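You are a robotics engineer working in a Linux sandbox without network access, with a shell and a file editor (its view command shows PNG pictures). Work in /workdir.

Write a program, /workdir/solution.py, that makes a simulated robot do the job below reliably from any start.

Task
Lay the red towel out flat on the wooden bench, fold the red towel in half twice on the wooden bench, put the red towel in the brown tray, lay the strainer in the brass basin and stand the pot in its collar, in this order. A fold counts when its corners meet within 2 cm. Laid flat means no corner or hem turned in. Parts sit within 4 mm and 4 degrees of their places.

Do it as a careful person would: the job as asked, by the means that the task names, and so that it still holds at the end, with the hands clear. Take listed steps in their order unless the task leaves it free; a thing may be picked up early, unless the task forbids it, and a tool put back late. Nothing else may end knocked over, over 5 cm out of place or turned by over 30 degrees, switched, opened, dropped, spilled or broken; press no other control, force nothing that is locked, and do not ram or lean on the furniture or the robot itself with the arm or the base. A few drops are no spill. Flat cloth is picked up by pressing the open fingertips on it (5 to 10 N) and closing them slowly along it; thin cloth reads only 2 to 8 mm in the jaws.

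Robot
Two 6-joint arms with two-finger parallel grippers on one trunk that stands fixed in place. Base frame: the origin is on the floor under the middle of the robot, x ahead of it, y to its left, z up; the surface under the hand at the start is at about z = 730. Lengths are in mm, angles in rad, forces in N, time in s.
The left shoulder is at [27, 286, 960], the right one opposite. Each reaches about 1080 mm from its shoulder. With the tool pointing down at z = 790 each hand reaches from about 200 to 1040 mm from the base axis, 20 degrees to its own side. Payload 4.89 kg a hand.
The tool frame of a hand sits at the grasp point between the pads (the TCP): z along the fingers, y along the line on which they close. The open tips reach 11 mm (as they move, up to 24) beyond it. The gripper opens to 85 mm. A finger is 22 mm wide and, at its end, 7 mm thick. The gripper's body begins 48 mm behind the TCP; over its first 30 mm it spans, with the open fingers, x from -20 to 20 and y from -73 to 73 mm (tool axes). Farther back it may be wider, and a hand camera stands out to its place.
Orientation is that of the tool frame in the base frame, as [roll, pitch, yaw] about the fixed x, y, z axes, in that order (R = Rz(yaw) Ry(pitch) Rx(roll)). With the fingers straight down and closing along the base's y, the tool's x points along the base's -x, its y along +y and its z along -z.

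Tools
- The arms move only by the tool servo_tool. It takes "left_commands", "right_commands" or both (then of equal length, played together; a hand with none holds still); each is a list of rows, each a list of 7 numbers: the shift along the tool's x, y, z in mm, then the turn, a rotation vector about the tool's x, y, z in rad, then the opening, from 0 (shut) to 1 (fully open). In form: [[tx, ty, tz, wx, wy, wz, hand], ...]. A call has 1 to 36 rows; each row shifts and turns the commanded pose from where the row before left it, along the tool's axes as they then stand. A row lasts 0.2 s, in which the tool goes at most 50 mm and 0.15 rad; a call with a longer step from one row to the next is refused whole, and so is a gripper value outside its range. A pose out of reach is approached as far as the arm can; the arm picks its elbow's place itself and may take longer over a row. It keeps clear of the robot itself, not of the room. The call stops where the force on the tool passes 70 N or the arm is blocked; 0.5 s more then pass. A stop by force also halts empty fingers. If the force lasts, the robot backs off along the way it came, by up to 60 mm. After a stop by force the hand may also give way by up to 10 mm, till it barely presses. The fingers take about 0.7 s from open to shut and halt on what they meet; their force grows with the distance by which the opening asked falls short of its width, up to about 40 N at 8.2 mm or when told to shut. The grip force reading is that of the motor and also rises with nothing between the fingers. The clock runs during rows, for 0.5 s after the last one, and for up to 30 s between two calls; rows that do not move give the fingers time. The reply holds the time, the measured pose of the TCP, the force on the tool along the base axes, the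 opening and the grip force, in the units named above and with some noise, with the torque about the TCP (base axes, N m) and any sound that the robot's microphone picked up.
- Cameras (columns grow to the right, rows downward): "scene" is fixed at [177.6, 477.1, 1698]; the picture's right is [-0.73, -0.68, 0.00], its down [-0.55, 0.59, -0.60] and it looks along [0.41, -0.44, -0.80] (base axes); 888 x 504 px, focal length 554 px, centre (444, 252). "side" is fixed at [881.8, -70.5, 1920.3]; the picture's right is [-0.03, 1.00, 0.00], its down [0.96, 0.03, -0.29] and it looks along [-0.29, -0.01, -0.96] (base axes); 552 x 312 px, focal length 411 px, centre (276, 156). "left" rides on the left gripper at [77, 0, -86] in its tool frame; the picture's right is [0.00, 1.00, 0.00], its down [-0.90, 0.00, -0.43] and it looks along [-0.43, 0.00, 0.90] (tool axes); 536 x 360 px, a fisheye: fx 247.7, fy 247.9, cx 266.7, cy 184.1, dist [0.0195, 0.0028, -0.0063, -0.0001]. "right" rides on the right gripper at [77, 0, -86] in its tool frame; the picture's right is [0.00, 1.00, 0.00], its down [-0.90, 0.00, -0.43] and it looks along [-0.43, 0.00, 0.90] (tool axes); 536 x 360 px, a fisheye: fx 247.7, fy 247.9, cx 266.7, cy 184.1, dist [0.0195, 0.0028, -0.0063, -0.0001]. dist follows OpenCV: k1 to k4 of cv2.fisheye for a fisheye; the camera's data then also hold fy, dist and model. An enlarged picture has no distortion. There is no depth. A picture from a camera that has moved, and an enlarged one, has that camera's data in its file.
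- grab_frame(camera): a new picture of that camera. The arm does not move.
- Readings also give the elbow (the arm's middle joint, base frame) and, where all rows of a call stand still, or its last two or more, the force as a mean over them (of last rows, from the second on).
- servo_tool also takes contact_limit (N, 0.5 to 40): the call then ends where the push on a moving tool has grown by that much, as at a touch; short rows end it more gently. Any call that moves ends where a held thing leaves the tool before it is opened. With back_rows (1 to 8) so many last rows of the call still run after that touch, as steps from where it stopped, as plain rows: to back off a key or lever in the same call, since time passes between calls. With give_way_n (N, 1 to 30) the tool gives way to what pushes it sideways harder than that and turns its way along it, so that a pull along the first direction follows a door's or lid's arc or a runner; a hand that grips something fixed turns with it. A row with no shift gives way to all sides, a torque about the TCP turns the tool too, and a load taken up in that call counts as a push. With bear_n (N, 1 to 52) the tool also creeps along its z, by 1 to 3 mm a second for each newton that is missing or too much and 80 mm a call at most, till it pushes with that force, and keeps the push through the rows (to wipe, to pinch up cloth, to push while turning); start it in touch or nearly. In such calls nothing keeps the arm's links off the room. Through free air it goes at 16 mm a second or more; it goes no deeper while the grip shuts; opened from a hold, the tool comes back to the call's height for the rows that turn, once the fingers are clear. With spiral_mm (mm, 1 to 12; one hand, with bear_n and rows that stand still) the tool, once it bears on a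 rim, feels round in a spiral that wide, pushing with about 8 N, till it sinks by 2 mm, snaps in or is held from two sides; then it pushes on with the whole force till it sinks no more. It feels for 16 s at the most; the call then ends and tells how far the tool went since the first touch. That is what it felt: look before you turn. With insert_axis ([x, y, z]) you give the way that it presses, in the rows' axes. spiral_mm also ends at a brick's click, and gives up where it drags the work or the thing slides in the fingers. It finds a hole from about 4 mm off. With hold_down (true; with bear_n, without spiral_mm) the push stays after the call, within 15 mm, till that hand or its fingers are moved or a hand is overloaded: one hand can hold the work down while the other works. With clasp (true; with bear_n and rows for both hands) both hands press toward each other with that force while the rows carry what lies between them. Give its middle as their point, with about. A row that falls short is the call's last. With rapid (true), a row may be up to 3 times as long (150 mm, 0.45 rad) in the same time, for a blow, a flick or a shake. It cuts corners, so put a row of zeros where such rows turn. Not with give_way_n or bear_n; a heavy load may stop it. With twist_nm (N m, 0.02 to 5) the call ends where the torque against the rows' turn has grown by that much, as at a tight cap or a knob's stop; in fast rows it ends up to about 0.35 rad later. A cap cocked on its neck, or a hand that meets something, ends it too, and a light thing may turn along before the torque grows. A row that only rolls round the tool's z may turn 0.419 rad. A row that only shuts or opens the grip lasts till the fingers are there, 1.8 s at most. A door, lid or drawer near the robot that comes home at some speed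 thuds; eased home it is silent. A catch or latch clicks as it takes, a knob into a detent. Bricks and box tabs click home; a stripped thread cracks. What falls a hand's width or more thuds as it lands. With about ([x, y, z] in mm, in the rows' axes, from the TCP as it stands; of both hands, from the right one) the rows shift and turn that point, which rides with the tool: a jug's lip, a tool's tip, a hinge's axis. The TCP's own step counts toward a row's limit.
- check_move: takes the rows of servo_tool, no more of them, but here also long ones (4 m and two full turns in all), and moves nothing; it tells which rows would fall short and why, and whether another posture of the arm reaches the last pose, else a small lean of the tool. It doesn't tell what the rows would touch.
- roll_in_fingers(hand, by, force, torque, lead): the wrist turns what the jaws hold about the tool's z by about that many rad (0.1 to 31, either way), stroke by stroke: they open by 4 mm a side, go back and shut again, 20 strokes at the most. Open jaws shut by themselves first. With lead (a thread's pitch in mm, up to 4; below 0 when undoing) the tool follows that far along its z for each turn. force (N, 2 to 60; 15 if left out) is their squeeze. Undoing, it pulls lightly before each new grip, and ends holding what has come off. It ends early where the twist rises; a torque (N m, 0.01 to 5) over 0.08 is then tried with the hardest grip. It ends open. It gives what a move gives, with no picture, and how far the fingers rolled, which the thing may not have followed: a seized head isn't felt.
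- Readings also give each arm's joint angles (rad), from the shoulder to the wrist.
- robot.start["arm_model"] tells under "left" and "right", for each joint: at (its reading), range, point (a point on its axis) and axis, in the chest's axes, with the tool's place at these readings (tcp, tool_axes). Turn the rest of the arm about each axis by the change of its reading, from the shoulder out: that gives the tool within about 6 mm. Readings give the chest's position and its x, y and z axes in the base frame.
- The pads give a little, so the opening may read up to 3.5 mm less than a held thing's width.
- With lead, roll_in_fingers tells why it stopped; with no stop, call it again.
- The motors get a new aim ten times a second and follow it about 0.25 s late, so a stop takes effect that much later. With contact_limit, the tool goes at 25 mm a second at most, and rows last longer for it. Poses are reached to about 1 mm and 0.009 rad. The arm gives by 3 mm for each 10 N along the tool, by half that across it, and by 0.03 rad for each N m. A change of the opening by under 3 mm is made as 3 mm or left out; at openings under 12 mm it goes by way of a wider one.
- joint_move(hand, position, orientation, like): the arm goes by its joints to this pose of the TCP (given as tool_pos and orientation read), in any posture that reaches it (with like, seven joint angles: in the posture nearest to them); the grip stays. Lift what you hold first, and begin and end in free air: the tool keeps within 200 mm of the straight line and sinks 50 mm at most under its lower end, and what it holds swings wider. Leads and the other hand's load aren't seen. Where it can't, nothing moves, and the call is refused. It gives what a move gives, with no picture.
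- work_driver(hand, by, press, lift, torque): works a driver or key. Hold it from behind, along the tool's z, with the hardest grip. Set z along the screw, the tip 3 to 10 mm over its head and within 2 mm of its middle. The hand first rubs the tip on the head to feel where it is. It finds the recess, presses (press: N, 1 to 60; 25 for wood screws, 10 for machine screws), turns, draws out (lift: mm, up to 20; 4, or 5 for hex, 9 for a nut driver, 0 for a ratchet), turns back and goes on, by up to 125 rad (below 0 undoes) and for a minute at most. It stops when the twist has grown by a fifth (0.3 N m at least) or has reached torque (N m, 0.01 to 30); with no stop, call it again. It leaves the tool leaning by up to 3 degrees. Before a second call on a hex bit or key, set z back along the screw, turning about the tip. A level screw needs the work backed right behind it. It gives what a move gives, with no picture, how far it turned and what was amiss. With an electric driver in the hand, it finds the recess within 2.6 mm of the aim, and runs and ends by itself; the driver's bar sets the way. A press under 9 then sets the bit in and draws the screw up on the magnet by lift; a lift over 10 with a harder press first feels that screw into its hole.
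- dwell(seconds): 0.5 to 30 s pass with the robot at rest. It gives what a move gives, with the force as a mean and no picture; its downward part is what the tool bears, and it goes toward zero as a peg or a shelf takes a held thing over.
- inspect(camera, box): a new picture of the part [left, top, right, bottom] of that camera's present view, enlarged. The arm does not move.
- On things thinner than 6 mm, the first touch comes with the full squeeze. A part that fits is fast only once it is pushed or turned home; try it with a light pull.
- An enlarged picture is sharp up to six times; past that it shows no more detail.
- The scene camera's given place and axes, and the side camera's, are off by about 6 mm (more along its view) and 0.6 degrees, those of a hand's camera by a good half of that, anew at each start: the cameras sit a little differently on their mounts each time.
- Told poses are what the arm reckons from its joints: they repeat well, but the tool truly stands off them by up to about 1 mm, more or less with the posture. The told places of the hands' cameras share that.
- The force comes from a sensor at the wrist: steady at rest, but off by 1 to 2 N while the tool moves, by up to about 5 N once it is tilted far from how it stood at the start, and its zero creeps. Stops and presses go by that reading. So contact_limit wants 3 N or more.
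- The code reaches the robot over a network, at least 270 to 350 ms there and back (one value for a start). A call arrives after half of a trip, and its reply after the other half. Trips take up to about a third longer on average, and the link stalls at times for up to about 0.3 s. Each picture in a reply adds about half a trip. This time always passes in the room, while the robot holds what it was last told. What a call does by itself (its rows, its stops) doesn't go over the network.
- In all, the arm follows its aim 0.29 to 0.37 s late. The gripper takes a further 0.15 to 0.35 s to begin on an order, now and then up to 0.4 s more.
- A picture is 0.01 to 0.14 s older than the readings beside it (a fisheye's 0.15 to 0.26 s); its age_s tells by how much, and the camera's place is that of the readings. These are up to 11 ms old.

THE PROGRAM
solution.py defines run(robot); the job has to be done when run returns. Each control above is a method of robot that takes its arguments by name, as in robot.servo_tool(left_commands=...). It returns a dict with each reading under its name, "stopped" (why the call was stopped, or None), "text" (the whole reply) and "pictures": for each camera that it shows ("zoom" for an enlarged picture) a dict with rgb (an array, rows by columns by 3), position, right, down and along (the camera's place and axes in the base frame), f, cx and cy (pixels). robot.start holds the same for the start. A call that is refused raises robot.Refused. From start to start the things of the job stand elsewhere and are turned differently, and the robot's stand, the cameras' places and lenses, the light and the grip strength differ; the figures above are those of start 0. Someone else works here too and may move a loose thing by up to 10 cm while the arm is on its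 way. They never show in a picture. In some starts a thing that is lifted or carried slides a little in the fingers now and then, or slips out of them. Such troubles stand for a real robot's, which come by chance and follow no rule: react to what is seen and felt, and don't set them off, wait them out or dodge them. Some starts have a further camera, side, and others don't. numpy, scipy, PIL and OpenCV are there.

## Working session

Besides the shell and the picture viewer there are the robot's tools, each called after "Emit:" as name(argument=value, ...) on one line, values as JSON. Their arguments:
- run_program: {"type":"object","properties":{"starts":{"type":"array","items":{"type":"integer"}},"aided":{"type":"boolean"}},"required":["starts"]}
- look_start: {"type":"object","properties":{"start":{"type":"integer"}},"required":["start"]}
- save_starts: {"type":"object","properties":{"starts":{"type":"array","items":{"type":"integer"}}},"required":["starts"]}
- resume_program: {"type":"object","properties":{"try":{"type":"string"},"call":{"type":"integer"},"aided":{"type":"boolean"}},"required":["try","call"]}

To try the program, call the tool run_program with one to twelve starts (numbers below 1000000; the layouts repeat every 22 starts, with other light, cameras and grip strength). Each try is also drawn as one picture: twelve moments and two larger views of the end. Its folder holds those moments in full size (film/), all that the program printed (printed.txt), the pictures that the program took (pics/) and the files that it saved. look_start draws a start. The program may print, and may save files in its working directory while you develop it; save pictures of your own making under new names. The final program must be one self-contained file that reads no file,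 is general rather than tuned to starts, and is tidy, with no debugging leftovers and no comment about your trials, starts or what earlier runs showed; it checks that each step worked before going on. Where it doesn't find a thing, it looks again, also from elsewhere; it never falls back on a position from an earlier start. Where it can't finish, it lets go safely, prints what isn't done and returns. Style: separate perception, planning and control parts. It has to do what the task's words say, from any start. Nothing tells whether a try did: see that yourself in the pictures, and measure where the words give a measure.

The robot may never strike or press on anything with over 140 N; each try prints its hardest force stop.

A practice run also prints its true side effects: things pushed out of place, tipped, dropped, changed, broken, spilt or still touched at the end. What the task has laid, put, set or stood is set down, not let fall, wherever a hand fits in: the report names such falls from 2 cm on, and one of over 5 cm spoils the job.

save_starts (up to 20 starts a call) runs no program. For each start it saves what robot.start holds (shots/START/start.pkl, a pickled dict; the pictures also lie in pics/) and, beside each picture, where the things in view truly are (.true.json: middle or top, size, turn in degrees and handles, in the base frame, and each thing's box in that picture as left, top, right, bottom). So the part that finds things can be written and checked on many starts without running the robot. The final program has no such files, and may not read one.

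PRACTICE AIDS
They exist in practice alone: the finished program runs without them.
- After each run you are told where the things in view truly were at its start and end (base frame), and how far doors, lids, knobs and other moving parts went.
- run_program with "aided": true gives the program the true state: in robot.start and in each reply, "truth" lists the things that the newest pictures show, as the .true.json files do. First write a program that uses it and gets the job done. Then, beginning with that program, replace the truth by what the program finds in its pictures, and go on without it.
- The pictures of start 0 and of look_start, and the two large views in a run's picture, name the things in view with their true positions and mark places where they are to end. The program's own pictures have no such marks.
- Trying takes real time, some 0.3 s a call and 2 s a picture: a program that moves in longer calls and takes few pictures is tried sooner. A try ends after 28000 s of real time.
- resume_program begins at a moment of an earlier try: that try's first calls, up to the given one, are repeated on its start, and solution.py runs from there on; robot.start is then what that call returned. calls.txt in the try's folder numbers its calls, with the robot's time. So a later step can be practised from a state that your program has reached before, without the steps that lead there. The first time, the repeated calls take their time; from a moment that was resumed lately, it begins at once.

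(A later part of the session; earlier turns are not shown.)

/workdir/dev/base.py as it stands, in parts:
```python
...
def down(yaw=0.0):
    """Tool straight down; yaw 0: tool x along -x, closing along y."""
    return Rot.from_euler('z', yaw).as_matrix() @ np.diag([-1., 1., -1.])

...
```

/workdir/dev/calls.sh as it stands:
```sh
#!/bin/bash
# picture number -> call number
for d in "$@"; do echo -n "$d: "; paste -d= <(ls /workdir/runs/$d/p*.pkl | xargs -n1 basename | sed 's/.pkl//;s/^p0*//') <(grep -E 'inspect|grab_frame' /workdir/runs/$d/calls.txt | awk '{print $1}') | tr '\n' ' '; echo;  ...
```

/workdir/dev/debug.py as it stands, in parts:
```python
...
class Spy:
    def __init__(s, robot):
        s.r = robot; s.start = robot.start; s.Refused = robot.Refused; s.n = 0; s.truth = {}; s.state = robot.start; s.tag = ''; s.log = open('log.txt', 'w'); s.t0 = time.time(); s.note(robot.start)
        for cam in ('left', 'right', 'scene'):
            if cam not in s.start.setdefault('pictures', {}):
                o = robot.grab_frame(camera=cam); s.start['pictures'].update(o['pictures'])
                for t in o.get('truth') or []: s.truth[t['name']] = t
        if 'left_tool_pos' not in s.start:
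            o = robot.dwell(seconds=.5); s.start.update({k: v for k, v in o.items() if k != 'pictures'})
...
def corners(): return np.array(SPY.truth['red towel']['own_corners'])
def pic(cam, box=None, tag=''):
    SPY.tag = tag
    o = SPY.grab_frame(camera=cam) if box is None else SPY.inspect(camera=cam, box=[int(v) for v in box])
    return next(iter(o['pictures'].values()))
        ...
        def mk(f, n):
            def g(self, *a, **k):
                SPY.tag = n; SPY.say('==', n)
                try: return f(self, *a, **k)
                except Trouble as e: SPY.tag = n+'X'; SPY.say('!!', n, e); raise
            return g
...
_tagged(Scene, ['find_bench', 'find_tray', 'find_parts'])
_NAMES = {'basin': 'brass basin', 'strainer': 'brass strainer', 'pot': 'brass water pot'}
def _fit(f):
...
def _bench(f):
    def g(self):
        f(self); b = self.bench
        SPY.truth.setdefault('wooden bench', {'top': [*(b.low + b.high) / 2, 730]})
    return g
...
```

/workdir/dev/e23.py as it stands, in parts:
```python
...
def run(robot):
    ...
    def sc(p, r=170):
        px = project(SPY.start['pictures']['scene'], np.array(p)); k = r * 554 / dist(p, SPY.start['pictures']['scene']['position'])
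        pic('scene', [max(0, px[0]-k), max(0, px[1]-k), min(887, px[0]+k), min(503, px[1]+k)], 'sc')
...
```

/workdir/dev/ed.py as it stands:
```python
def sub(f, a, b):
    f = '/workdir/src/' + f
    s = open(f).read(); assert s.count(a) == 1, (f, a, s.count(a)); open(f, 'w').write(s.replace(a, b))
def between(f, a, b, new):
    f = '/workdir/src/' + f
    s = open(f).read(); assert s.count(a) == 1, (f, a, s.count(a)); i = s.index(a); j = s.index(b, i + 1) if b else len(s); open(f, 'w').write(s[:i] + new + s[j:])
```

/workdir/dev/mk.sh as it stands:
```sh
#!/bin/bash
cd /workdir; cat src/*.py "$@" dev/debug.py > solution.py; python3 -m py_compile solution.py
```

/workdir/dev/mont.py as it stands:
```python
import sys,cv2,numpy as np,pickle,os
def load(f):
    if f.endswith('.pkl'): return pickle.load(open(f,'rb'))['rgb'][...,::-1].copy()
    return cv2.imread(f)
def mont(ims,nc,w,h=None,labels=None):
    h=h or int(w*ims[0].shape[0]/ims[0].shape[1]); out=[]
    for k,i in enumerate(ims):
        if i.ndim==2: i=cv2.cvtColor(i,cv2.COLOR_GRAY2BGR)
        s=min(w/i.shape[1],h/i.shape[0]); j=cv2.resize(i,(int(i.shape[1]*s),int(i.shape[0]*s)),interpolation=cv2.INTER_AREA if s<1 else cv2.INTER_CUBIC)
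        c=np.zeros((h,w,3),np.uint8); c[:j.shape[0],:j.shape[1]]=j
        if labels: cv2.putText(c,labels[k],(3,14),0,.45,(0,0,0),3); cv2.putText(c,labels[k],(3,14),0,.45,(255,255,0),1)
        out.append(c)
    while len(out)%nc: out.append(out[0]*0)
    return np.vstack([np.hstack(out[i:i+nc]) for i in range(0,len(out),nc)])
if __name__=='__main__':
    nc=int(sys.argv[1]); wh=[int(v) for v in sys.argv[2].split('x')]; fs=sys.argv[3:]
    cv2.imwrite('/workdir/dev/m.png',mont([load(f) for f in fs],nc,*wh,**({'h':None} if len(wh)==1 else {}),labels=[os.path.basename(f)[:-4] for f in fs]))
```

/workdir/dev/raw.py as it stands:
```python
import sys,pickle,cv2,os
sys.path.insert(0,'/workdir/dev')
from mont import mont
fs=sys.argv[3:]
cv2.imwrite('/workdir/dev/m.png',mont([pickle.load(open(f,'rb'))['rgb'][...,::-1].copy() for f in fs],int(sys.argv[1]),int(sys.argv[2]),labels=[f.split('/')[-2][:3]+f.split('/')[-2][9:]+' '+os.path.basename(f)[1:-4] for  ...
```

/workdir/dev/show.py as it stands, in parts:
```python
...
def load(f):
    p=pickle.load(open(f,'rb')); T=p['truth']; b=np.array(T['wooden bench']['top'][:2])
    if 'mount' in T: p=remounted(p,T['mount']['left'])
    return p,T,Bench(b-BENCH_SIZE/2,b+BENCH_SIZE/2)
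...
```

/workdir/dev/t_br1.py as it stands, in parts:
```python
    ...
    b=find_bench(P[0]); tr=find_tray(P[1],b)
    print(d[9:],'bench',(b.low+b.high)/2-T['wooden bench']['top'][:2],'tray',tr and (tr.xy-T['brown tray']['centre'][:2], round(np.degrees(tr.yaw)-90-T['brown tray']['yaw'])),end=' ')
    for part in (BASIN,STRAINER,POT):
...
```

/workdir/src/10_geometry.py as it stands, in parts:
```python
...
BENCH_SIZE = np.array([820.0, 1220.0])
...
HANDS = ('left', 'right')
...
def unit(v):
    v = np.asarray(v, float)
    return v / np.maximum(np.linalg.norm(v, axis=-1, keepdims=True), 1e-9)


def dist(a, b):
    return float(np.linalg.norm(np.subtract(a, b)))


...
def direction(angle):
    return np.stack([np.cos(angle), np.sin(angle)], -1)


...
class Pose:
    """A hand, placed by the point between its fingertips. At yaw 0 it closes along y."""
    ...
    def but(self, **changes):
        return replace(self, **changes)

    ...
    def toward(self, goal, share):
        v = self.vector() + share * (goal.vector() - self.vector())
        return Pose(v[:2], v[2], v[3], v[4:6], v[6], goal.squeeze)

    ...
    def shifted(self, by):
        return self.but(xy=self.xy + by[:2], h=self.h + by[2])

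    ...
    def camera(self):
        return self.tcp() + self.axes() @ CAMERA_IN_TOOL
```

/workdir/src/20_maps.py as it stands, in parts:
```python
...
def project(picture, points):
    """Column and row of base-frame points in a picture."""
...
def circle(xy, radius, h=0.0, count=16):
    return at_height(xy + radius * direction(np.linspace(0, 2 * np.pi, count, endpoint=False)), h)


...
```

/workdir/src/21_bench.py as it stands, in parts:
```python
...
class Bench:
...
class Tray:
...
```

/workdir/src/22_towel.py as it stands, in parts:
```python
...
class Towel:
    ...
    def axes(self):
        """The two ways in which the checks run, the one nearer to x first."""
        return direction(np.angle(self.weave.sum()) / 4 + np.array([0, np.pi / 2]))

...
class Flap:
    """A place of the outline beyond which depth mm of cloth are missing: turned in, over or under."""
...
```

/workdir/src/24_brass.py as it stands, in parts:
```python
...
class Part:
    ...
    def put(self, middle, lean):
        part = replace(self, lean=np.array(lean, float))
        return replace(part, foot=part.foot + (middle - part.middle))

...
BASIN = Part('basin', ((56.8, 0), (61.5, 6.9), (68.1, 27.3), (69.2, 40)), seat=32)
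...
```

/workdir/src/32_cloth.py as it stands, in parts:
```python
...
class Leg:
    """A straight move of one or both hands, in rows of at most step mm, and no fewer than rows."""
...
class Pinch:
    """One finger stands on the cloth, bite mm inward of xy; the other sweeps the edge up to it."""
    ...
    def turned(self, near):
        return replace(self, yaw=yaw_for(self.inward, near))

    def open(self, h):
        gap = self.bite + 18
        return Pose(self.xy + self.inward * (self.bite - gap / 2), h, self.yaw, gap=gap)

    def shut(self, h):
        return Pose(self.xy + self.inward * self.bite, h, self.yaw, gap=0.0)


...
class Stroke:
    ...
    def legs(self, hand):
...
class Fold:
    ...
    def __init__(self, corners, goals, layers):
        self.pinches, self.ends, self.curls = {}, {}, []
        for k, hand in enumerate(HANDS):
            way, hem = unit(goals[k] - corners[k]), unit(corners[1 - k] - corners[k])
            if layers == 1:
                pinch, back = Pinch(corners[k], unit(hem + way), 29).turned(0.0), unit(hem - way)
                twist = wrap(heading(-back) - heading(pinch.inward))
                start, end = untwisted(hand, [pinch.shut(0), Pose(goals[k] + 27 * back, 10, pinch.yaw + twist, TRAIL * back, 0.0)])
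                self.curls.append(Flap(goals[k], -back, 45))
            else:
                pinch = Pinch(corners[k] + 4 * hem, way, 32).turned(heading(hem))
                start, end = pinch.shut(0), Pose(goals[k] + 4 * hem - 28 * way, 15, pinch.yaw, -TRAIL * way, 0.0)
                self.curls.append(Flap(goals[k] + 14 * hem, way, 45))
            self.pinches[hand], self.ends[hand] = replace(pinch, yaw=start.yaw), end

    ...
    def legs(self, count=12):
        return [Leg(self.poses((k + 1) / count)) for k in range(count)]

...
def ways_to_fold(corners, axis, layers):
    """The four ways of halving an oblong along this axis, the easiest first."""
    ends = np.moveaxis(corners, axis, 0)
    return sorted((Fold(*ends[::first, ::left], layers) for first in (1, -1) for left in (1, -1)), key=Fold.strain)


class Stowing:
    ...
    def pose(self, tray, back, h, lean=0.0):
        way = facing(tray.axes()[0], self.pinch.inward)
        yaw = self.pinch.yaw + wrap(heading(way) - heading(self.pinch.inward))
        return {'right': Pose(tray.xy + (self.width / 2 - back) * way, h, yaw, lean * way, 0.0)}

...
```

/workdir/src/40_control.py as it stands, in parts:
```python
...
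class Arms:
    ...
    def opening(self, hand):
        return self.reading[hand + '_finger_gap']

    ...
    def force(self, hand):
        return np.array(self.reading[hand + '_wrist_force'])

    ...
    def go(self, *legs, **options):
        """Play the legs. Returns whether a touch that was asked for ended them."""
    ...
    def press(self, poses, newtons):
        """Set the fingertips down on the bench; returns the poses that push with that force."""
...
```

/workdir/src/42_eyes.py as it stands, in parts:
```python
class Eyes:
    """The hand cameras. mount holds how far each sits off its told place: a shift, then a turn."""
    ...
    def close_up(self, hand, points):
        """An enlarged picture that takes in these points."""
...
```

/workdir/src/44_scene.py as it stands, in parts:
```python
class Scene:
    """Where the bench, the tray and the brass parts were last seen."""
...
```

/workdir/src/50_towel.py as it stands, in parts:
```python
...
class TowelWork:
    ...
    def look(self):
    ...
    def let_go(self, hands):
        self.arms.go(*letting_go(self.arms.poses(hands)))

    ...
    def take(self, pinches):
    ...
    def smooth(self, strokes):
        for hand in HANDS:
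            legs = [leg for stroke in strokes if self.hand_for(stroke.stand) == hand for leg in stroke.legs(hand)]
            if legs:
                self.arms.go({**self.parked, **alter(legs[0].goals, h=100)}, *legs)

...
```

```bash
cd /workdir; for d in runs/037_*; do echo "$d: $(ls $d/p*.pkl | xargs -n1 basename | sed 's/.pkl//;s/^p0*//;s/_find.*/F/;s/_calibrate/c/;s/_smooth/s/;s/_turn_over/T/;s/_spread/S/;s/_trail/R/;s/_recover/X/;s/_fold/f/' | head -50 | tr '\n' ' ')"; grep '!!' $d/log.txt | sort | uniq -c; done; python3 dev/show.py 6 310 $(ls runs/037_start110/p*.pkl | sed -n '7,30p')
```

```text
runs/037_start110: 1F 2F 3F 4F 5c 6c 7c 8X 9R 10R 11X 12S 13S 14s 15s 16T 17s 18s 19T 20s 21s 22s 23T 24s 25s 26T 27s 28s 29T 30s 31T 32s 33s 34T 35s 36s 
      1 !! spread the cloth was not caught
      1 !! trail the cloth was not caught
runs/037_start111: 1F 2F 3F 4F 5c 6c 7c 8R 9R 10S 11T 12s 13T 14s 15s 16T 17s 18s 19T 20s 21T 22s 23s 24T 25s 26s 27T 28s 29s 30T 31s 32T 33s 34s 35T 36s 
runs/037_start114: 1F 2F 3F 4F 5F 6c 7c 8c 9c 10R 11R 12S 13R 14S 15S 16s 17s 18X 19s 20s 21X 22s 23X 24s 25X 26s 27s 28X 29s 30s 31X 32s 33s 34X 35s 36s 
      1 !! turn_over stopped in row 10 (right hand): the held thing left the tool; the commanded pose is now the measured one
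      7 !! turn_over the cloth was not caught
runs/037_start115: 1F 2F 3F 4F 5c 6c 7c 8R 9S 10S 11S 12s 13s 14T 15s 16s 17s 18T 19s 20s 21c 22c 23c 24s 25s 26T 27s 28s 29s 30T 31s 32s 33T 34s 35s 36T 37s 38s 39T 40s 41s 42T 43s 44s 45T 46s 47s 48T 49s 50s 
runs/037_start117: 1F 2F 3F 4F 5c 6c 7c 8R 9R 10S 11T 12s 13s 14T 15s 16c 17c 18c 19s 20s 21f 22s 23s 24f 25s 26s 27_stow 28_stow 29F 30c 31c 32c 33c 34c 35c 36c 37c 38_set_into 39_set_into 40_check_seat 41_check_seat 42F 43F 44F 45F 46F 47F 48_set_into 49_set_into 50_check_seat 
runs/037_start120: 1F 2F 3F 4F 5c 6c 7c 8R 9S 10R 11S 12s 13s 14T 15s 16s 17T 18s 19s 20c 21c 22c 23s 24s 25f 26s 27s 28f 29s 30s 31_stow 32_stow 33F 34c 35c 36c 37c 38c 39c 40c 41c 42_set_into 43_set_into 44_check_seat 45_check_seat 46F 47F 48F 49F 50F 
runs/037_start125: 1F 2F 3F 4F 5c 6c 7c 8R 9S 10S 11s 12s 13s 14s 15s 16s 17T 18s 19s 20T 21s 22T 23s 24s 25T 26s 27T 28s 29s 30T 31s 32s 33T 34s 35s 36T 37s 38s 39T 40s 41s 42T 43s 44s 
runs/037_start129: 1F 2F 3F 4F 5c 6c 7c 8R 9R 10S 11S 12T 13s 14s 15T 16s 17s 18T 19s 20s 21c 22c 23c 24s 25s 
      1 !! fold the cloth was not caught
```

View /workdir/dev/m.png

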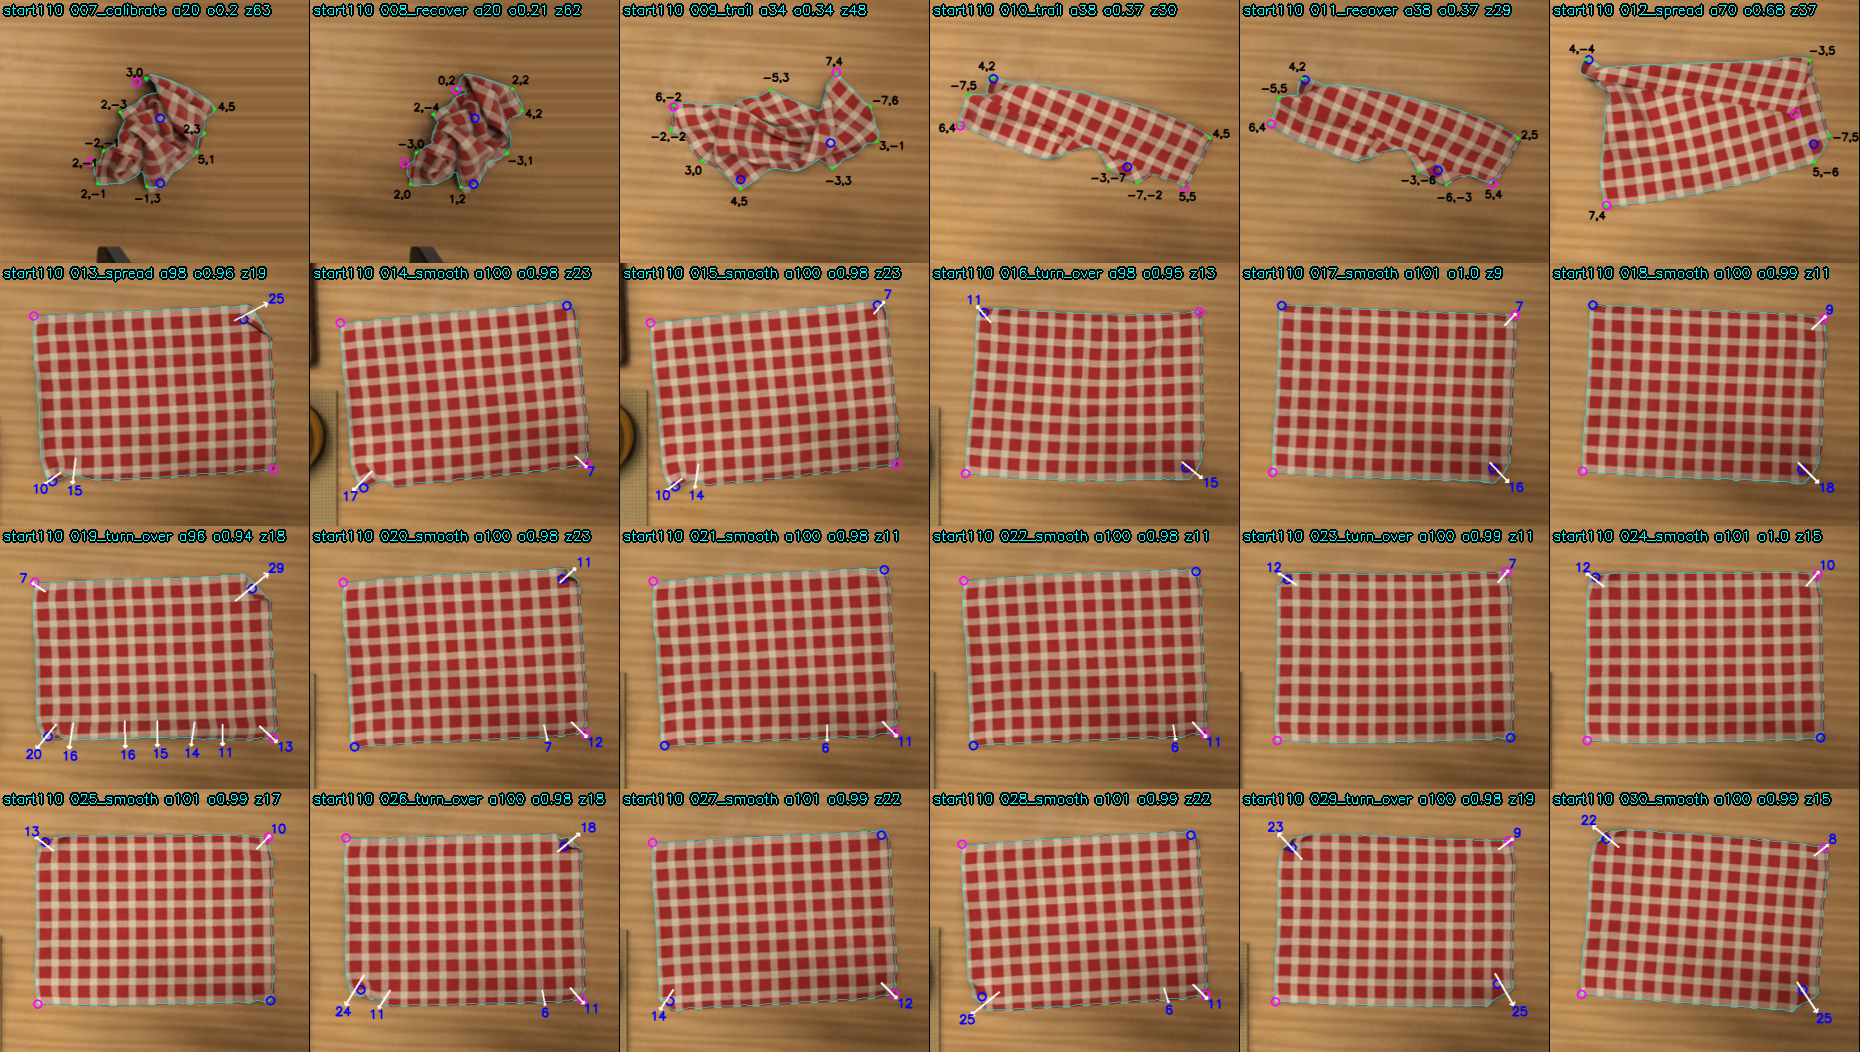

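```bash
cd /workdir && python3 dev/show.py 6 310 $(ls runs/037_start111/p*.pkl | sed -n '10,21p') $(ls runs/037_start125/p*.pkl | sed -n '10,21p')
```

```text
(no output)
```

View /workdir/dev/m.png

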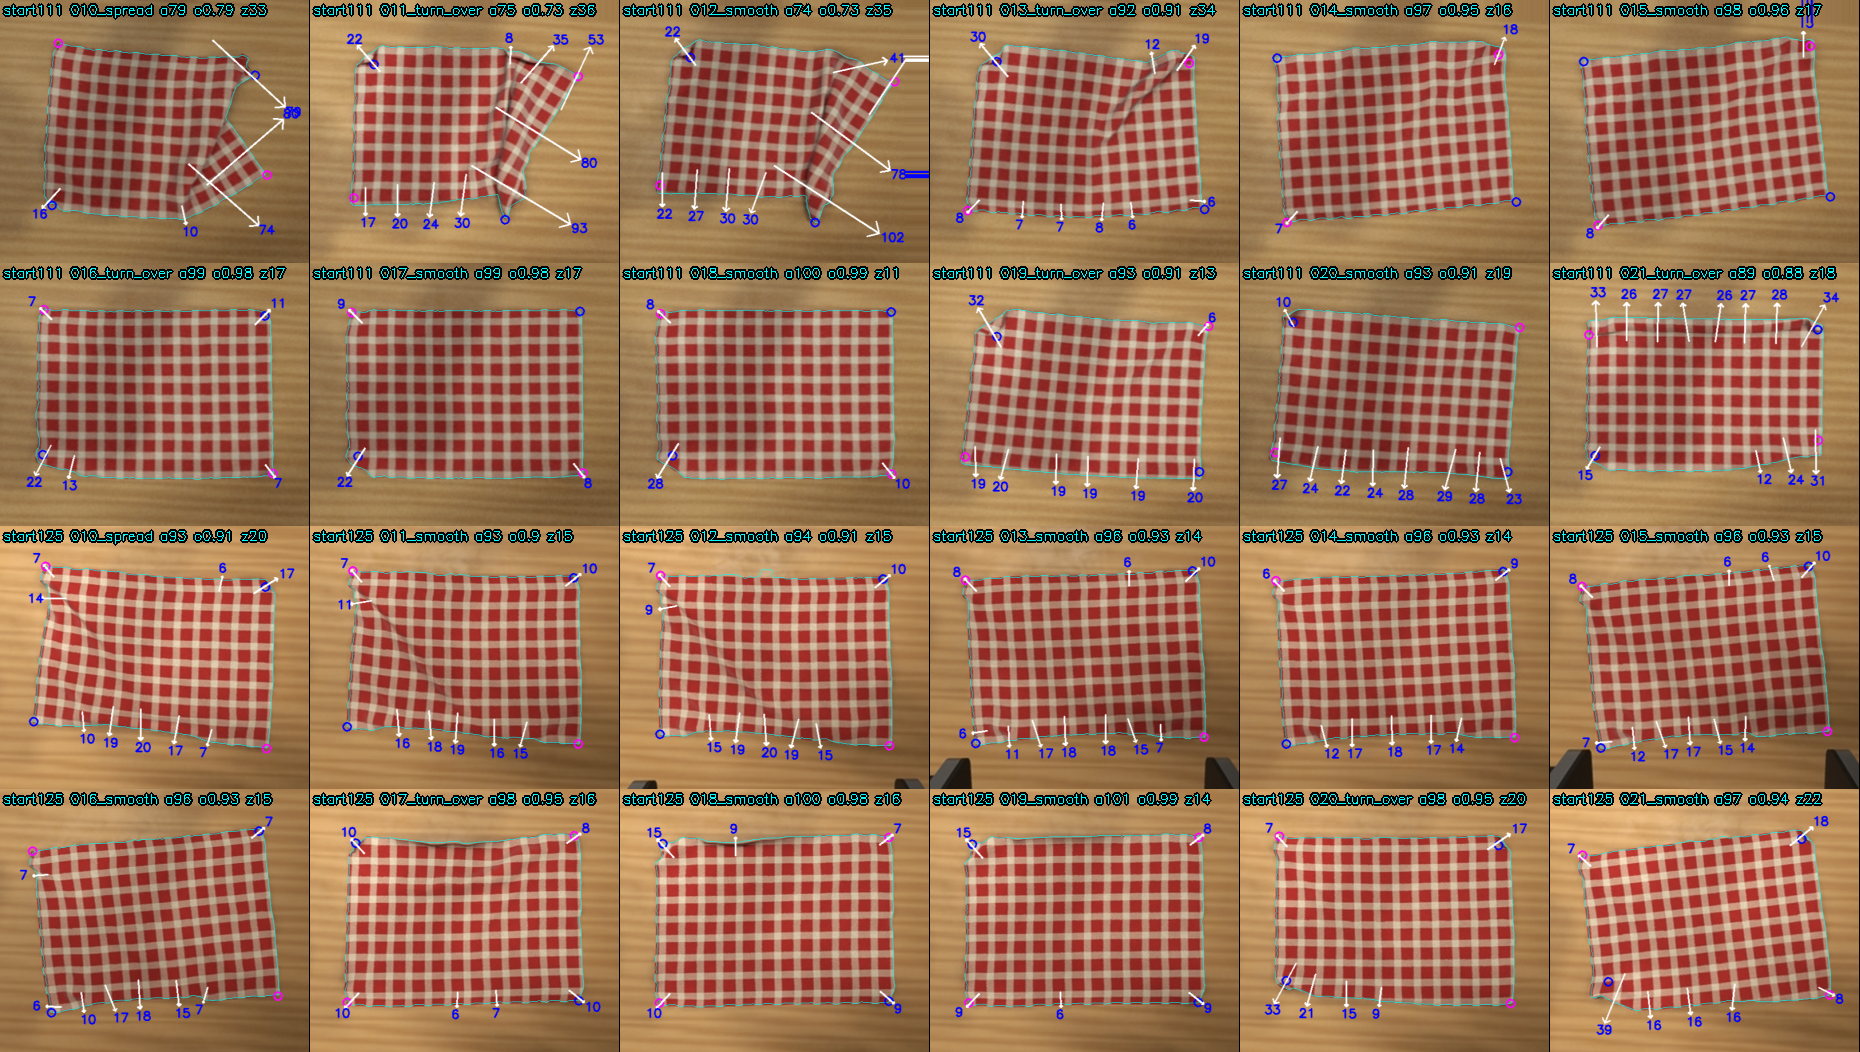

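```bash
cd /workdir && HALF=235 python3 dev/show.py 7 270 $(ls runs/037_start117/p*.pkl | sed -n '20,26p') $(ls runs/037_start120/p*.pkl | sed -n '24,30p'); grep '^pic' runs/037_start117/log.txt | sed -n '20,28p';  grep '^pic' runs/037_start120/log.txt | sed -n '24,32p'; for s in 117 120 129; do grep -A6 -E '== (fold|stow)' runs/037_start$s/log.txt | grep -E ' g[0-9]\.' | cut -c1-170; done
```

```text
pic 20 smooth [[416, 168, 739], [413, -237, 735], [701, -238, 731], [703, 176, 731]] 0.99 739.0
pic 21 fold [[409, 175, 735], [418, 162, 741], [687, 164, 752], [704, 174, 731]] 0.49 752.0
pic 22 smooth [[401, 189, 735], [399, 182, 741], [689, 179, 746], [697, 178, 731]] 0.51 746.0
pic 23 smooth [[409, 186, 735], [406, 179, 741], [687, 176, 741], [690, 173, 731]] 0.5 746.0
pic 24 fold [[511, 63, 736], [694, 169, 738], [687, 177, 737], [690, 173, 731]] 0.28 772.0
pic 25 smooth [[559, 48, 749], [695, 178, 737], [692, 179, 735], [693, 177, 731]] 0.26 773.0
pic 26 smooth [[567, 53, 749], [697, 176, 738], [697, 180, 737], [699, 177, 732]] 0.25 774.0
pic 27 stow [[347, -643, 939], [338, -562, 771], [325, -570, 768], [314, -592, 769]] 0.1 943.0
pic 28 stow [[291, -648, 777], [421, -542, 736], [397, -569, 736], [386, -594, 736]] 0.21 784.0
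pic 24 smooth [[732, -105, 737], [727, 303, 731], [439, 294, 739], [445, -111, 731]] 0.99 739.0
pic 25 fold [[734, -105, 736], [718, -106, 742], [442, -115, 732], [444, -113, 731]] 0.5 747.0
pic 26 smooth [[739, -110, 734], [722, -120, 741], [436, -121, 731], [443, -116, 731]] 0.5 745.0
pic 27 smooth [[734, -108, 735], [725, -123, 737], [443, -115, 731], [452, -110, 731]] 0.51 745.0
pic 28 fold [[735, -107, 734], [724, -123, 738], [727, -123, 748], [529, 2, 731]] 0.3 760.0
pic 29 smooth [[767, -98, 731], [758, -116, 738], [775, -103, 742], [551, -19, 731]] 0.3 758.0
pic 30 smooth [[767, -95, 735], [747, -118, 737], [762, -108, 741], [550, -20, 731]] 0.29 757.0
pic 31 stow [[407, -530, 781], [406, -539, 798], [414, -536, 796], [378, -430, 892]] 0.09 953.0
pic 32 stow [[460, -530, 736], [484, -539, 740], [490, -538, 748], [351, -439, 737]] 0.24 775.0
  [693] t=303.2 l [431.0, -219.8, 29.5] F[0.4, -0.9, -0.1] g1.6 r [682.0, -219.5, 30.3] F[0.0, 0.6, -0.2] g1.9 
  [717] t=308.8 l [417.0, 162.1, 28.6] F[0.8, -1.4, 0.6] g1.6 r [685.0, 157.8, 34.2] F[-0.6, 0.3, 0.6] g1.9 
  [861] t=364.1 l [435.3, 180.6, 29.1] F[0.3, -1.6, -0.1] g2.6 r [428.9, -12.5, 29.9] F[0.0, 1.2, -0.2] g2.9 
  [879] t=367.6 l [675.3, 176.8, 33.8] F[-0.1, -0.3, -0.8] g2.6 r [681.1, -18.0, 34.9] F[-0.1, 0.4, -0.8] g2.9 
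  [1029] t=422.3 r [589.6, 75.9, 29.2] F[-0.9, 0.6, 1.2] g5.8 
  [1069] t=430.5 r [434.2, -418.4, 212.7] F[0.2, 0.7, -0.4] g3.5 
  [1082] t=433.2 r [345.3, -621.9, 212.7] F[0.0, 0.9, -0.4] g3.5 
  [799] t=362.1 l [711.0, 283.7, 29.3] F[0.6, -0.4, 0.5] g1.9 r [459.9, 280.6, 31.5] F[0.4, 0.2, -0.4] g1.6 
  [822] t=367.7 l [723.4, -95.0, 32.4] F[1.6, -1.1, 0.2] g1.9 r [452.1, -102.4, 32.0] F[0.7, 0.1, 0.8] g1.6 
  [936] t=420.3 l [467.9, 77.4, 30.3] F[0.7, -0.9, 0.6] g1.9 r [470.8, -116.7, 29.9] F[0.3, -0.2, -0.4] g2.4 
  [953] t=423.6 l [721.4, 73.4, 35.8] F[0.6, -1.9, 1.5] g1.9 r [718.7, -123.5, 35.1] F[-0.7, -0.6, -0.1] g2.4 
  [1101] t=480.7 r [639.7, -29.9, 29.4] F[0.4, -0.2, -0.3] g4.3 
  [1140] t=488.8 r [415.9, -429.8, 222.8] F[0.8, 0.7, -0.6] g4.3 
  [1144] t=490.0 r [402.0, -449.3, 222.5] F[0.7, 0.6, -0.4] g4.3 
  [1045] t=443.9 l [705.3, 193.6, 30.1] F[0.0, -0.1, -0.6] g0.0 r [449.0, 205.8, 30.6] F[-0.6, -0.3, 0.3] g1.5 
```

View /workdir/dev/m.png

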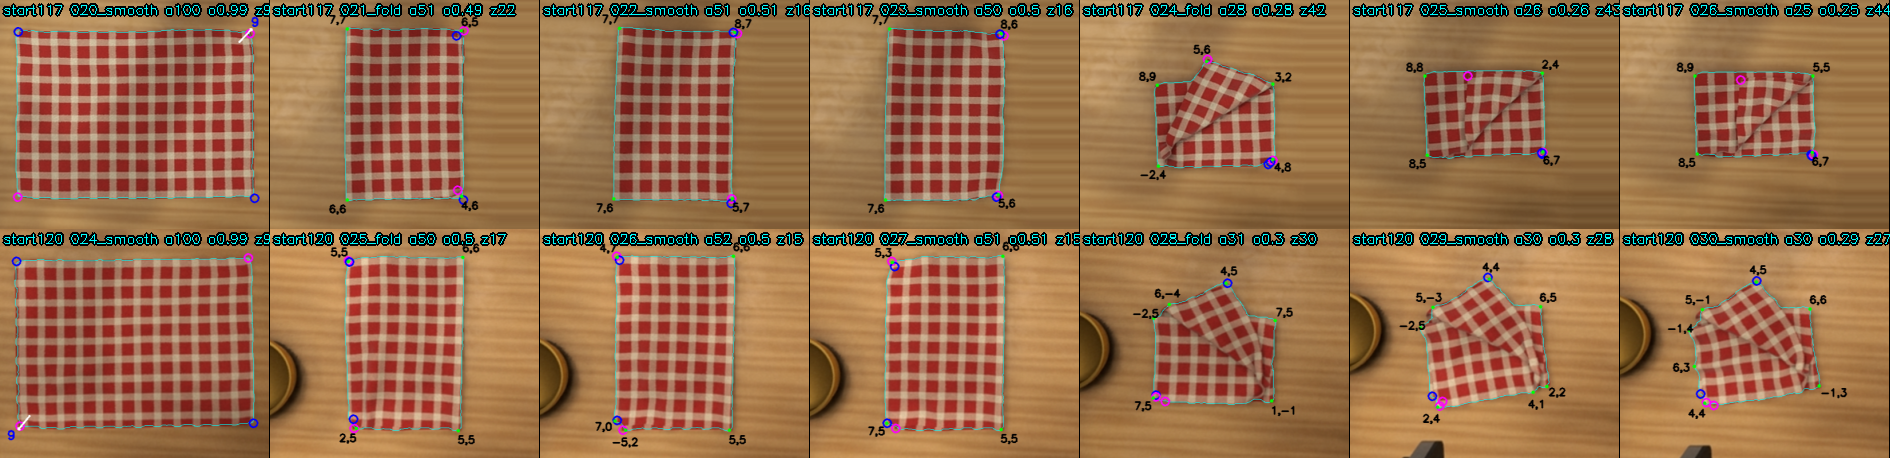

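```bash
cd /workdir && dev/calls.sh 037_start117 037_start120 037_start129 | cut -c1-520; cat > dev/setup.py <<'EOF'
def setup(robot, mount=None):
    T = SPY.truth
    if 'wooden bench' not in T: pic('left', None, 'cal')
    bx, by, _ = T['wooden bench']['top']; bench = Bench([bx, by]-BENCH_SIZE/2, [bx, by]+BENCH_SIZE/2)
    a = Arms(robot, bench); eyes = Eyes(robot, a); scene = Scene(a, eyes); scene.bench = bench
    t = T.get('brown tray', {'centre': [bx-270, by-250], 'yaw': -90}); scene.tray = Tray(np.array(t['centre'][:2]), np.radians(t['yaw']+90))
    scene.parts['basin'] = BASIN.put(np.array(T.get('brass basin', {'centre': [bx-40, by-180, 755]})['centre']), (0, 0))
    if mount is not None: eyes.mount['left'][:3] = mount
    SPY.tag = 'look'
    return TowelWork(a, eyes, scene)
def sc(p, r=170, tag='sc'):
    P = SPY.start['pictures']['scene']; px = project(P, np.array(p, float)); k = r * P['f'] / dist(p, P['position'])
    pic('scene', [max(0, px[0]-k), max(0, px[1]-k), min(887, px[0]+k), min(503, px[1]+k)], tag)
def near(w, xy, yaw, hand='left', d=130, lean=.55):
    a = w.arms; P = Pose(np.zeros(2), 0, yaw, lean*direction(yaw))
    ray = P.axes() @ unit([-.12, 0, 1]); P = P.shifted(np.array([*xy, 735]) - (d+75)*ray - P.camera())
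    a.go({hand: P.but(h=P.h+60)}, {hand: P}); SPY.tag = 'z'; return w.eyes.close_up(hand, circle(xy, 45, 5))
EOF
cat > dev/e25.py <<'EOF'
def run(robot):
    w = setup(robot); a = w.arms
    p = Pinch(np.array([403., 181]), np.array([1., 0]), 32).turned(-1.5)
    above = {'left': p.open(110)}; a.go({**w.parked, **above}); down = a.press(above, 8); a.go(down)
    h = down['left'].h
    for s in (0.01, .3, .5, .7, 1):
        a.go(Leg({'left': p.open(h).toward(p.shut(h), s)}, rows=2)); sc([420, 180, 745], 35); print(s, a.force('left'), a.opening('left'), round(a.pose('left').h, 1), corners()[:2].tolist())
    a.go({'left': p.shut(40)}); sc([420, 180, 755], 35); print(corners()[:2].tolist())
EOF
dev/mk.sh dev/setup.py dev/e25.py
```

```text
037_start117: 1_find_bench=2 2_find_parts=4 3_find_tray=6 4_find_tray=8 5_calibrate=10 6_calibrate=12 7_calibrate=14 8_trail=22 9_trail=30 10_spread=39 11_turn_over=46 12_smooth=51 13_smooth=55 14_turn_over=62 15_smooth=68 16_calibrate=70 17_calibrate=72 18_calibrate=74 19_smooth=77 20_smooth=80 21_fold=88 22_smooth=92 23_smooth=96 24_fold=104 25_smooth=108 26_smooth=112 27_stow=118 28_stow=122 29_find_parts=124 30_calibrate=126 31_calibrate=128 32_calibrate=130 33_calibrate=133 34_calibrate=135 35_calibrate=137 36
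037_start120: 1_find_bench=2 2_find_parts=4 3_find_tray=6 4_find_tray=8 5_calibrate=10 6_calibrate=12 7_calibrate=14 8_trail=22 9_spread=31 10_trail=39 11_spread=48 12_smooth=52 13_smooth=55 14_turn_over=62 15_smooth=66 16_smooth=70 17_turn_over=77 18_smooth=81 19_smooth=84 20_calibrate=86 21_calibrate=88 22_calibrate=90 23_smooth=93 24_smooth=96 25_fold=104 26_smooth=108 27_smooth=112 28_fold=120 29_smooth=124 30_smooth=128 31_stow=134 32_stow=138 33_find_parts=140 34_calibrate=142 35_calibrate=144 36_calibrate=14
037_start129: 1_find_bench=2 2_find_parts=4 3_find_tray=6 4_find_tray=8 5_calibrate=10 6_calibrate=12 7_calibrate=14 8_trail=22 9_trail=30 10_spread=39 11_spread=48 12_turn_over=55 13_smooth=59 14_smooth=64 15_turn_over=71 16_smooth=76 17_smooth=80 18_turn_over=87 19_smooth=91 20_smooth=96 21_calibrate=98 22_calibrate=100 23_calibrate=102 24_smooth=107 25_smooth=112 
```

Emit:
resume_program(try="037_start117", call=96, aided=true)

```text
start 117: the program ran to its end; ended at 376 s after 18 calls; force stops 0; side effects: gamchha is still touched; picture: runs/038_start117/film.png
truly, at the start (base frame, mm): red towel middle [537.0, 93.0, 750.0], its own corners [[608.0, -2.0, 731.0], [509.0, 106.0, 731.0], [470.0, 49.0, 731.0], [627.0, 148.0, 731.0]], 23% lying open; wooden bench top [628.0, -370.0, 730.0], turned 90.0 degrees; towel tray top [343.0, -623.0, 735.0], turned -91.0 degrees; brass basin middle [590.0, -547.0, 755.0], turned -86.0 degrees; brass strainer middle [601.0, -719.0, 744.0], turned -86.0 degrees; brass water pot middle [723.0, -694.0, 783.0], turned -177.0 degrees; brown tray middle [343.0, -623.0, 741.0], turned -91.0 degrees; reed mat middle [645.0, -627.0, 732.0], turned -86.0 degrees
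truly, at the end (base frame, mm): red towel middle [549.0, 87.0, 735.0], its own corners [[435.0, 184.0, 768.0], [435.0, 170.0, 781.0], [686.0, 178.0, 741.0], [690.0, 175.0, 731.0]], 48% lying open; wooden bench top [628.0, -370.0, 730.0], turned 90.0 degrees; towel tray top [343.0, -623.0, 735.0], turned -91.0 degrees; brass basin middle [590.0, -547.0, 755.0], turned -86.0 degrees; brass strainer middle [601.0, -719.0, 744.0], turned -86.0 degrees; brass water pot middle [723.0, -694.0, 783.0], turned -177.0 degrees; reed mat middle [645.0, -627.0, 732.0], turned -86.0 degrees; brown tray middle [343.0, -623.0, 741.0], turned -91.0 degrees
0.01 [1.5 1.  8.8] 51.2 2.0 [[409.0, 185.0, 734.0], [406.0, 178.0, 741.0]]
0.3 [ 1.8 -0.7  8. ] 36.8 1.4 [[405.0, 184.0, 733.0], [406.0, 174.0, 743.0]]
0.5 [-2.1 -1.5  9.3] 25.3 2.0 [[411.0, 185.0, 735.0], [412.0, 172.0, 746.0]]
0.7 [-2.3 -0.5 10.8] 16.3 1.6 [[424.0, 185.0, 734.0], [422.0, 169.0, 747.0]]
1 [-8.3  1.7 37.6] 2.9 2.4 [[435.0, 184.0, 734.0], [435.0, 169.0, 748.0]]
[[435.0, 184.0, 768.0], [435.0, 170.0, 781.0]]
```

```bash
cd /workdir; python3 dev/raw.py 3 520 runs/038_*/p*sc.pkl
```

```text
(no output)
```

View /workdir/dev/m.png

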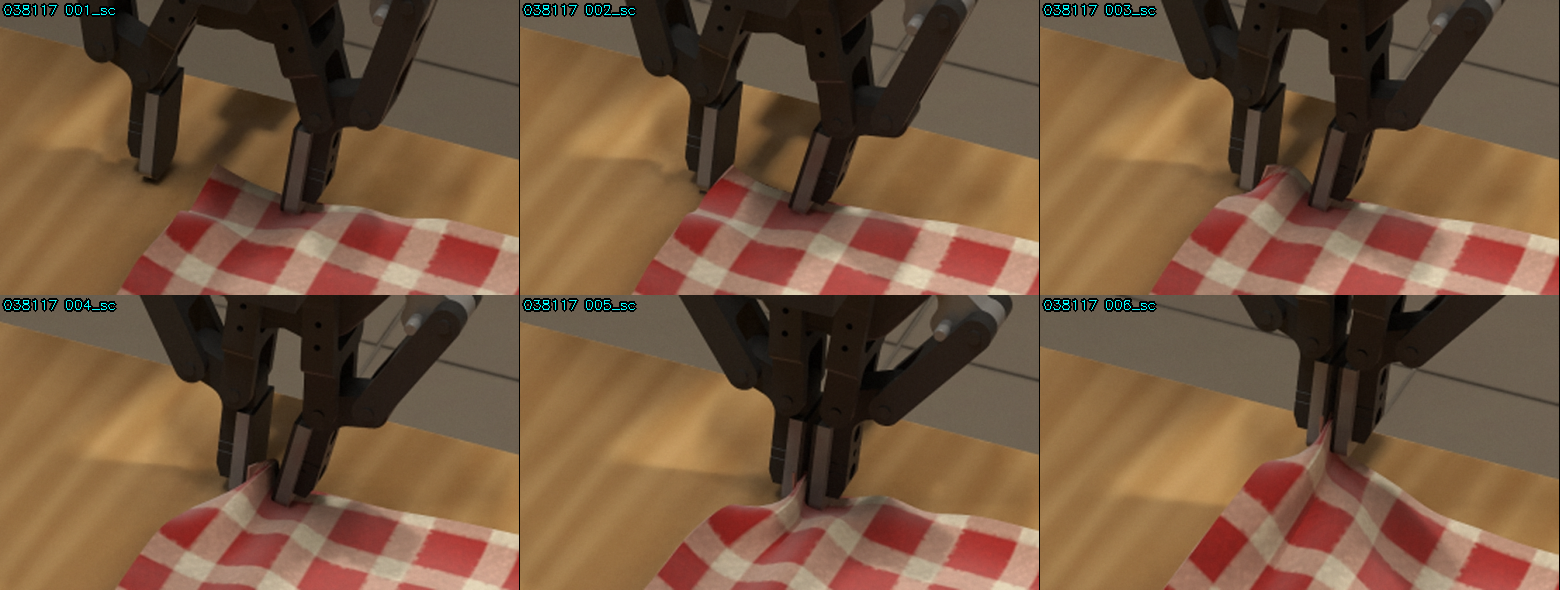

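```bash
cd /workdir && python3 - <<'EOF'
import pickle,cv2,numpy as np
a=pickle.load(open('runs/038_start117/p003_sc.pkl','rb'))['rgb']; b=pickle.load(open('runs/034_start0/p005_sc.pkl','rb'))['rgb']; print(a.shape,b.shape)
h,w=a.shape[:2]; a=a[int(.35*h):int(.95*h),int(.3*w):int(.75*w)]; h,w=b.shape[:2]; b=b[int(.25*h):int(.85*h),int(.25*w):int(.72*w)]
cv2.imwrite('dev/m.png',np.hstack([cv2.resize(x,(720,540),interpolation=cv2.INTER_CUBIC) for x in (a,b)])[...,::-1])
EOF
```

```text
(504, 888, 3) (504, 888, 3)
```

View /workdir/dev/m.png

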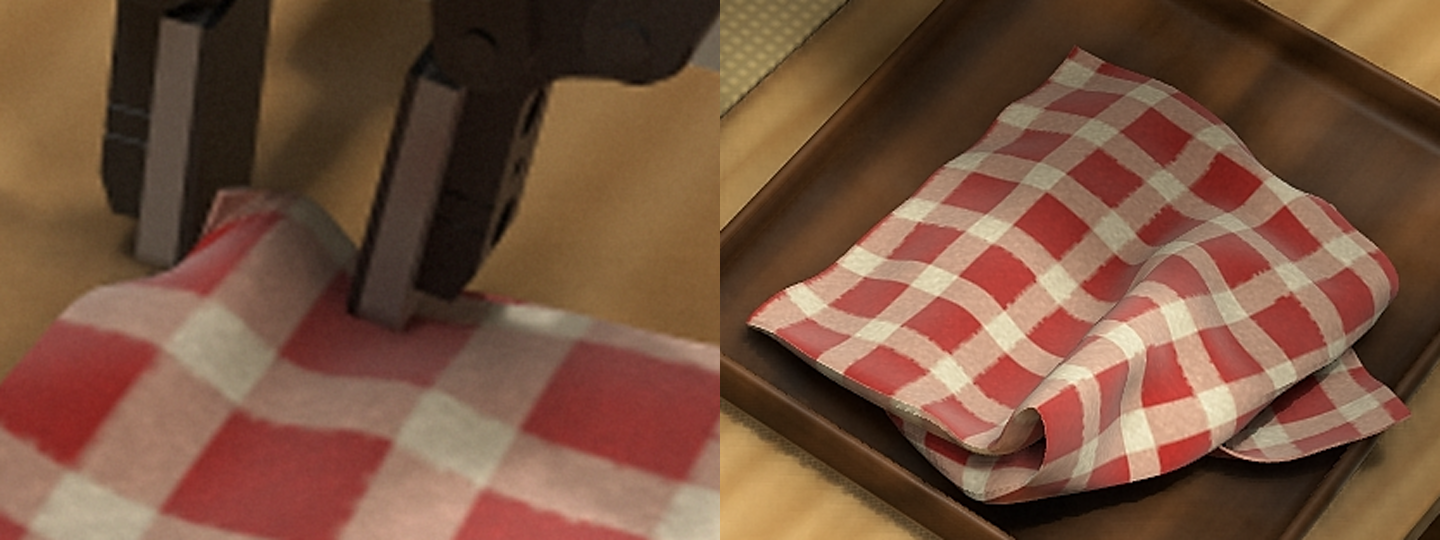

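```bash
cd /workdir && cat > dev/rs.sh <<'EOF'
#!/bin/bash
# rs.sh RUN exp.py : build with that run's left mount
cd /workdir
python3 - "$1" > dev/_m.py <<'PY'
import sys,glob,pickle
print('MOUNT =', pickle.load(open(sorted(glob.glob(f'/workdir/runs/{sys.argv[1]}/p*.pkl'))[-1],'rb'))['truth']['mount']['left'][:3].round(2).tolist())
PY
shift; dev/mk.sh dev/_m.py dev/setup.py "$@"
EOF
chmod +x dev/rs.sh; python3 - <<'EOF'
exec(open('/workdir/dev/ed.py').read())
sub('32_cloth.py', "Pinch(corners[k] + 4 * hem, way, 32)", "Pinch(corners[k] + 10 * hem, way, 46)")
sub('32_cloth.py', "Pose(goals[k] + 4 * hem - 28 * way, 15,", "Pose(goals[k] + 10 * hem - 42 * way, 15,")
sub('32_cloth.py', "Flap(goals[k] + 14 * hem, way, 45)", "Flap(goals[k] + 14 * hem, way, 52)")
EOF
cat > dev/e26.py <<'EOF'
def rel():
    K = corners(); b = K[np.argmin(K[:, 2])]; return (K[np.argsort(K[:, 2])] - [b[0], b[1], 730]).astype(int).tolist()
def run(robot):
    w = setup(robot, MOUNT); a = w.arms; t = w.look()
    plan = ways_to_fold(t.corners(), 0, 2)[0]
    w.take(plan.pinches); print([a.opening(h) for h in HANDS], corners().astype(int).tolist())
    a.go(*plan.legs()); c = corners().mean(0); sc(c, 60); print(rel())
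    w.let_go(HANDS); w.look(); sc(c, 60); print(rel())
    w.smooth(list(map(sweeping, plan.curls))); w.look(); sc(c, 60); print(rel())
EOF
dev/rs.sh 037_start117 dev/e26.py
```

```text
(no output)
```

Emit:
resume_program(try="037_start117", call=96, aided=true)

```text
start 117: the program ran to its end; ended at 403 s after 19 calls; force stops 0; side effects: none; picture: runs/039_start117/film.png
truly, at the start (base frame, mm): red towel middle [537.0, 93.0, 750.0], its own corners [[608.0, -2.0, 731.0], [509.0, 106.0, 731.0], [470.0, 49.0, 731.0], [627.0, 148.0, 731.0]], 23% lying open; wooden bench top [628.0, -370.0, 730.0], turned 90.0 degrees; towel tray top [343.0, -623.0, 735.0], turned -91.0 degrees; brass basin middle [590.0, -547.0, 755.0], turned -86.0 degrees; brass strainer middle [601.0, -719.0, 744.0], turned -86.0 degrees; brass water pot middle [723.0, -694.0, 783.0], turned -177.0 degrees; brown tray middle [343.0, -623.0, 741.0], turned -91.0 degrees; reed mat middle [645.0, -627.0, 732.0], turned -86.0 degrees
truly, at the end (base frame, mm): red towel middle [628.0, 83.0, 734.0], its own corners [[686.0, 185.0, 740.0], [703.0, 178.0, 741.0], [695.0, 178.0, 735.0], [698.0, 176.0, 732.0]], 26% lying open; wooden bench top [628.0, -370.0, 730.0], turned 90.0 degrees; towel tray top [343.0, -623.0, 735.0], turned -91.0 degrees; brass basin middle [590.0, -547.0, 755.0], turned -86.0 degrees; brass strainer middle [601.0, -719.0, 744.0], turned -86.0 degrees; brass water pot middle [723.0, -694.0, 783.0], turned -177.0 degrees; reed mat middle [645.0, -627.0, 732.0], turned -86.0 degrees; brown tray middle [343.0, -623.0, 741.0], turned -91.0 degrees
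[2.9, 3.5] [[449, 177, 746], [449, 176, 747], [687, 175, 740], [690, 173, 731]]
[[0, 0, 1], [-5, 3, 11], [-35, 1, 23], [-35, 0, 24]]
[[0, 0, 1], [-3, 3, 7], [-13, 7, 13], [2, 3, 16]]
[[0, 0, 2], [-3, 2, 5], [-12, 9, 10], [5, 2, 11]]
```

```bash
cd /workdir && dev/rs.sh 037_start120 dev/e26.py
```

```text
(no output)
```

Emit:
resume_program(try="037_start120", call=104, aided=true)

```text
start 120: the program ran to its end; ended at 420 s after 19 calls; force stops 0; side effects: none; picture: runs/040_start120/film.png
truly, at the start (base frame, mm): red towel middle [560.0, 224.0, 750.0], its own corners [[678.0, 198.0, 731.0], [531.0, 227.0, 731.0], [512.0, 124.0, 731.0], [642.0, 304.0, 731.0]], 23% lying open; wooden bench top [678.0, -170.0, 730.0], turned 90.0 degrees; towel tray top [404.0, -454.0, 735.0], turned -88.0 degrees; brass basin middle [641.0, -263.0, 754.0], turned -62.0 degrees; brass strainer middle [698.0, -571.0, 744.0], turned 106.0 degrees; brass water pot middle [798.0, -407.0, 783.0], turned 74.0 degrees; brown tray middle [404.0, -454.0, 741.0], turned -88.0 degrees
truly, at the end (base frame, mm): red towel middle [676.0, -13.0, 735.0], its own corners [[746.0, -103.0, 733.0], [726.0, -107.0, 736.0], [748.0, -118.0, 740.0], [727.0, -113.0, 748.0]], 26% lying open; wooden bench top [678.0, -170.0, 730.0], turned 90.0 degrees; towel tray top [404.0, -454.0, 735.0], turned -88.0 degrees; brass basin middle [641.0, -263.0, 754.0], turned -62.0 degrees; brass strainer middle [698.0, -571.0, 744.0], turned 106.0 degrees; brass water pot middle [798.0, -407.0, 783.0], turned 74.0 degrees; brown tray middle [404.0, -454.0, 741.0], turned -88.0 degrees; reed mat middle [678.0, -435.0, 732.0], turned -90.0 degrees
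[3.5, 3.5] [[733, -105, 736], [717, -105, 742], [481, -115, 745], [481, -112, 734]]
[[0, 0, 6], [-16, -1, 12], [-44, -4, 15], [-38, -7, 23]]
[[0, 0, 5], [-15, -3, 11], [1, -11, 18], [-38, -7, 19]]
[[0, 0, 3], [-20, -4, 6], [2, -15, 10], [-19, -10, 18]]
```

```bash
cd /workdir; python3 dev/raw.py 3 480 runs/039_*/p*sc.pkl runs/040_*/p*sc.pkl
```

```text
(no output)
```

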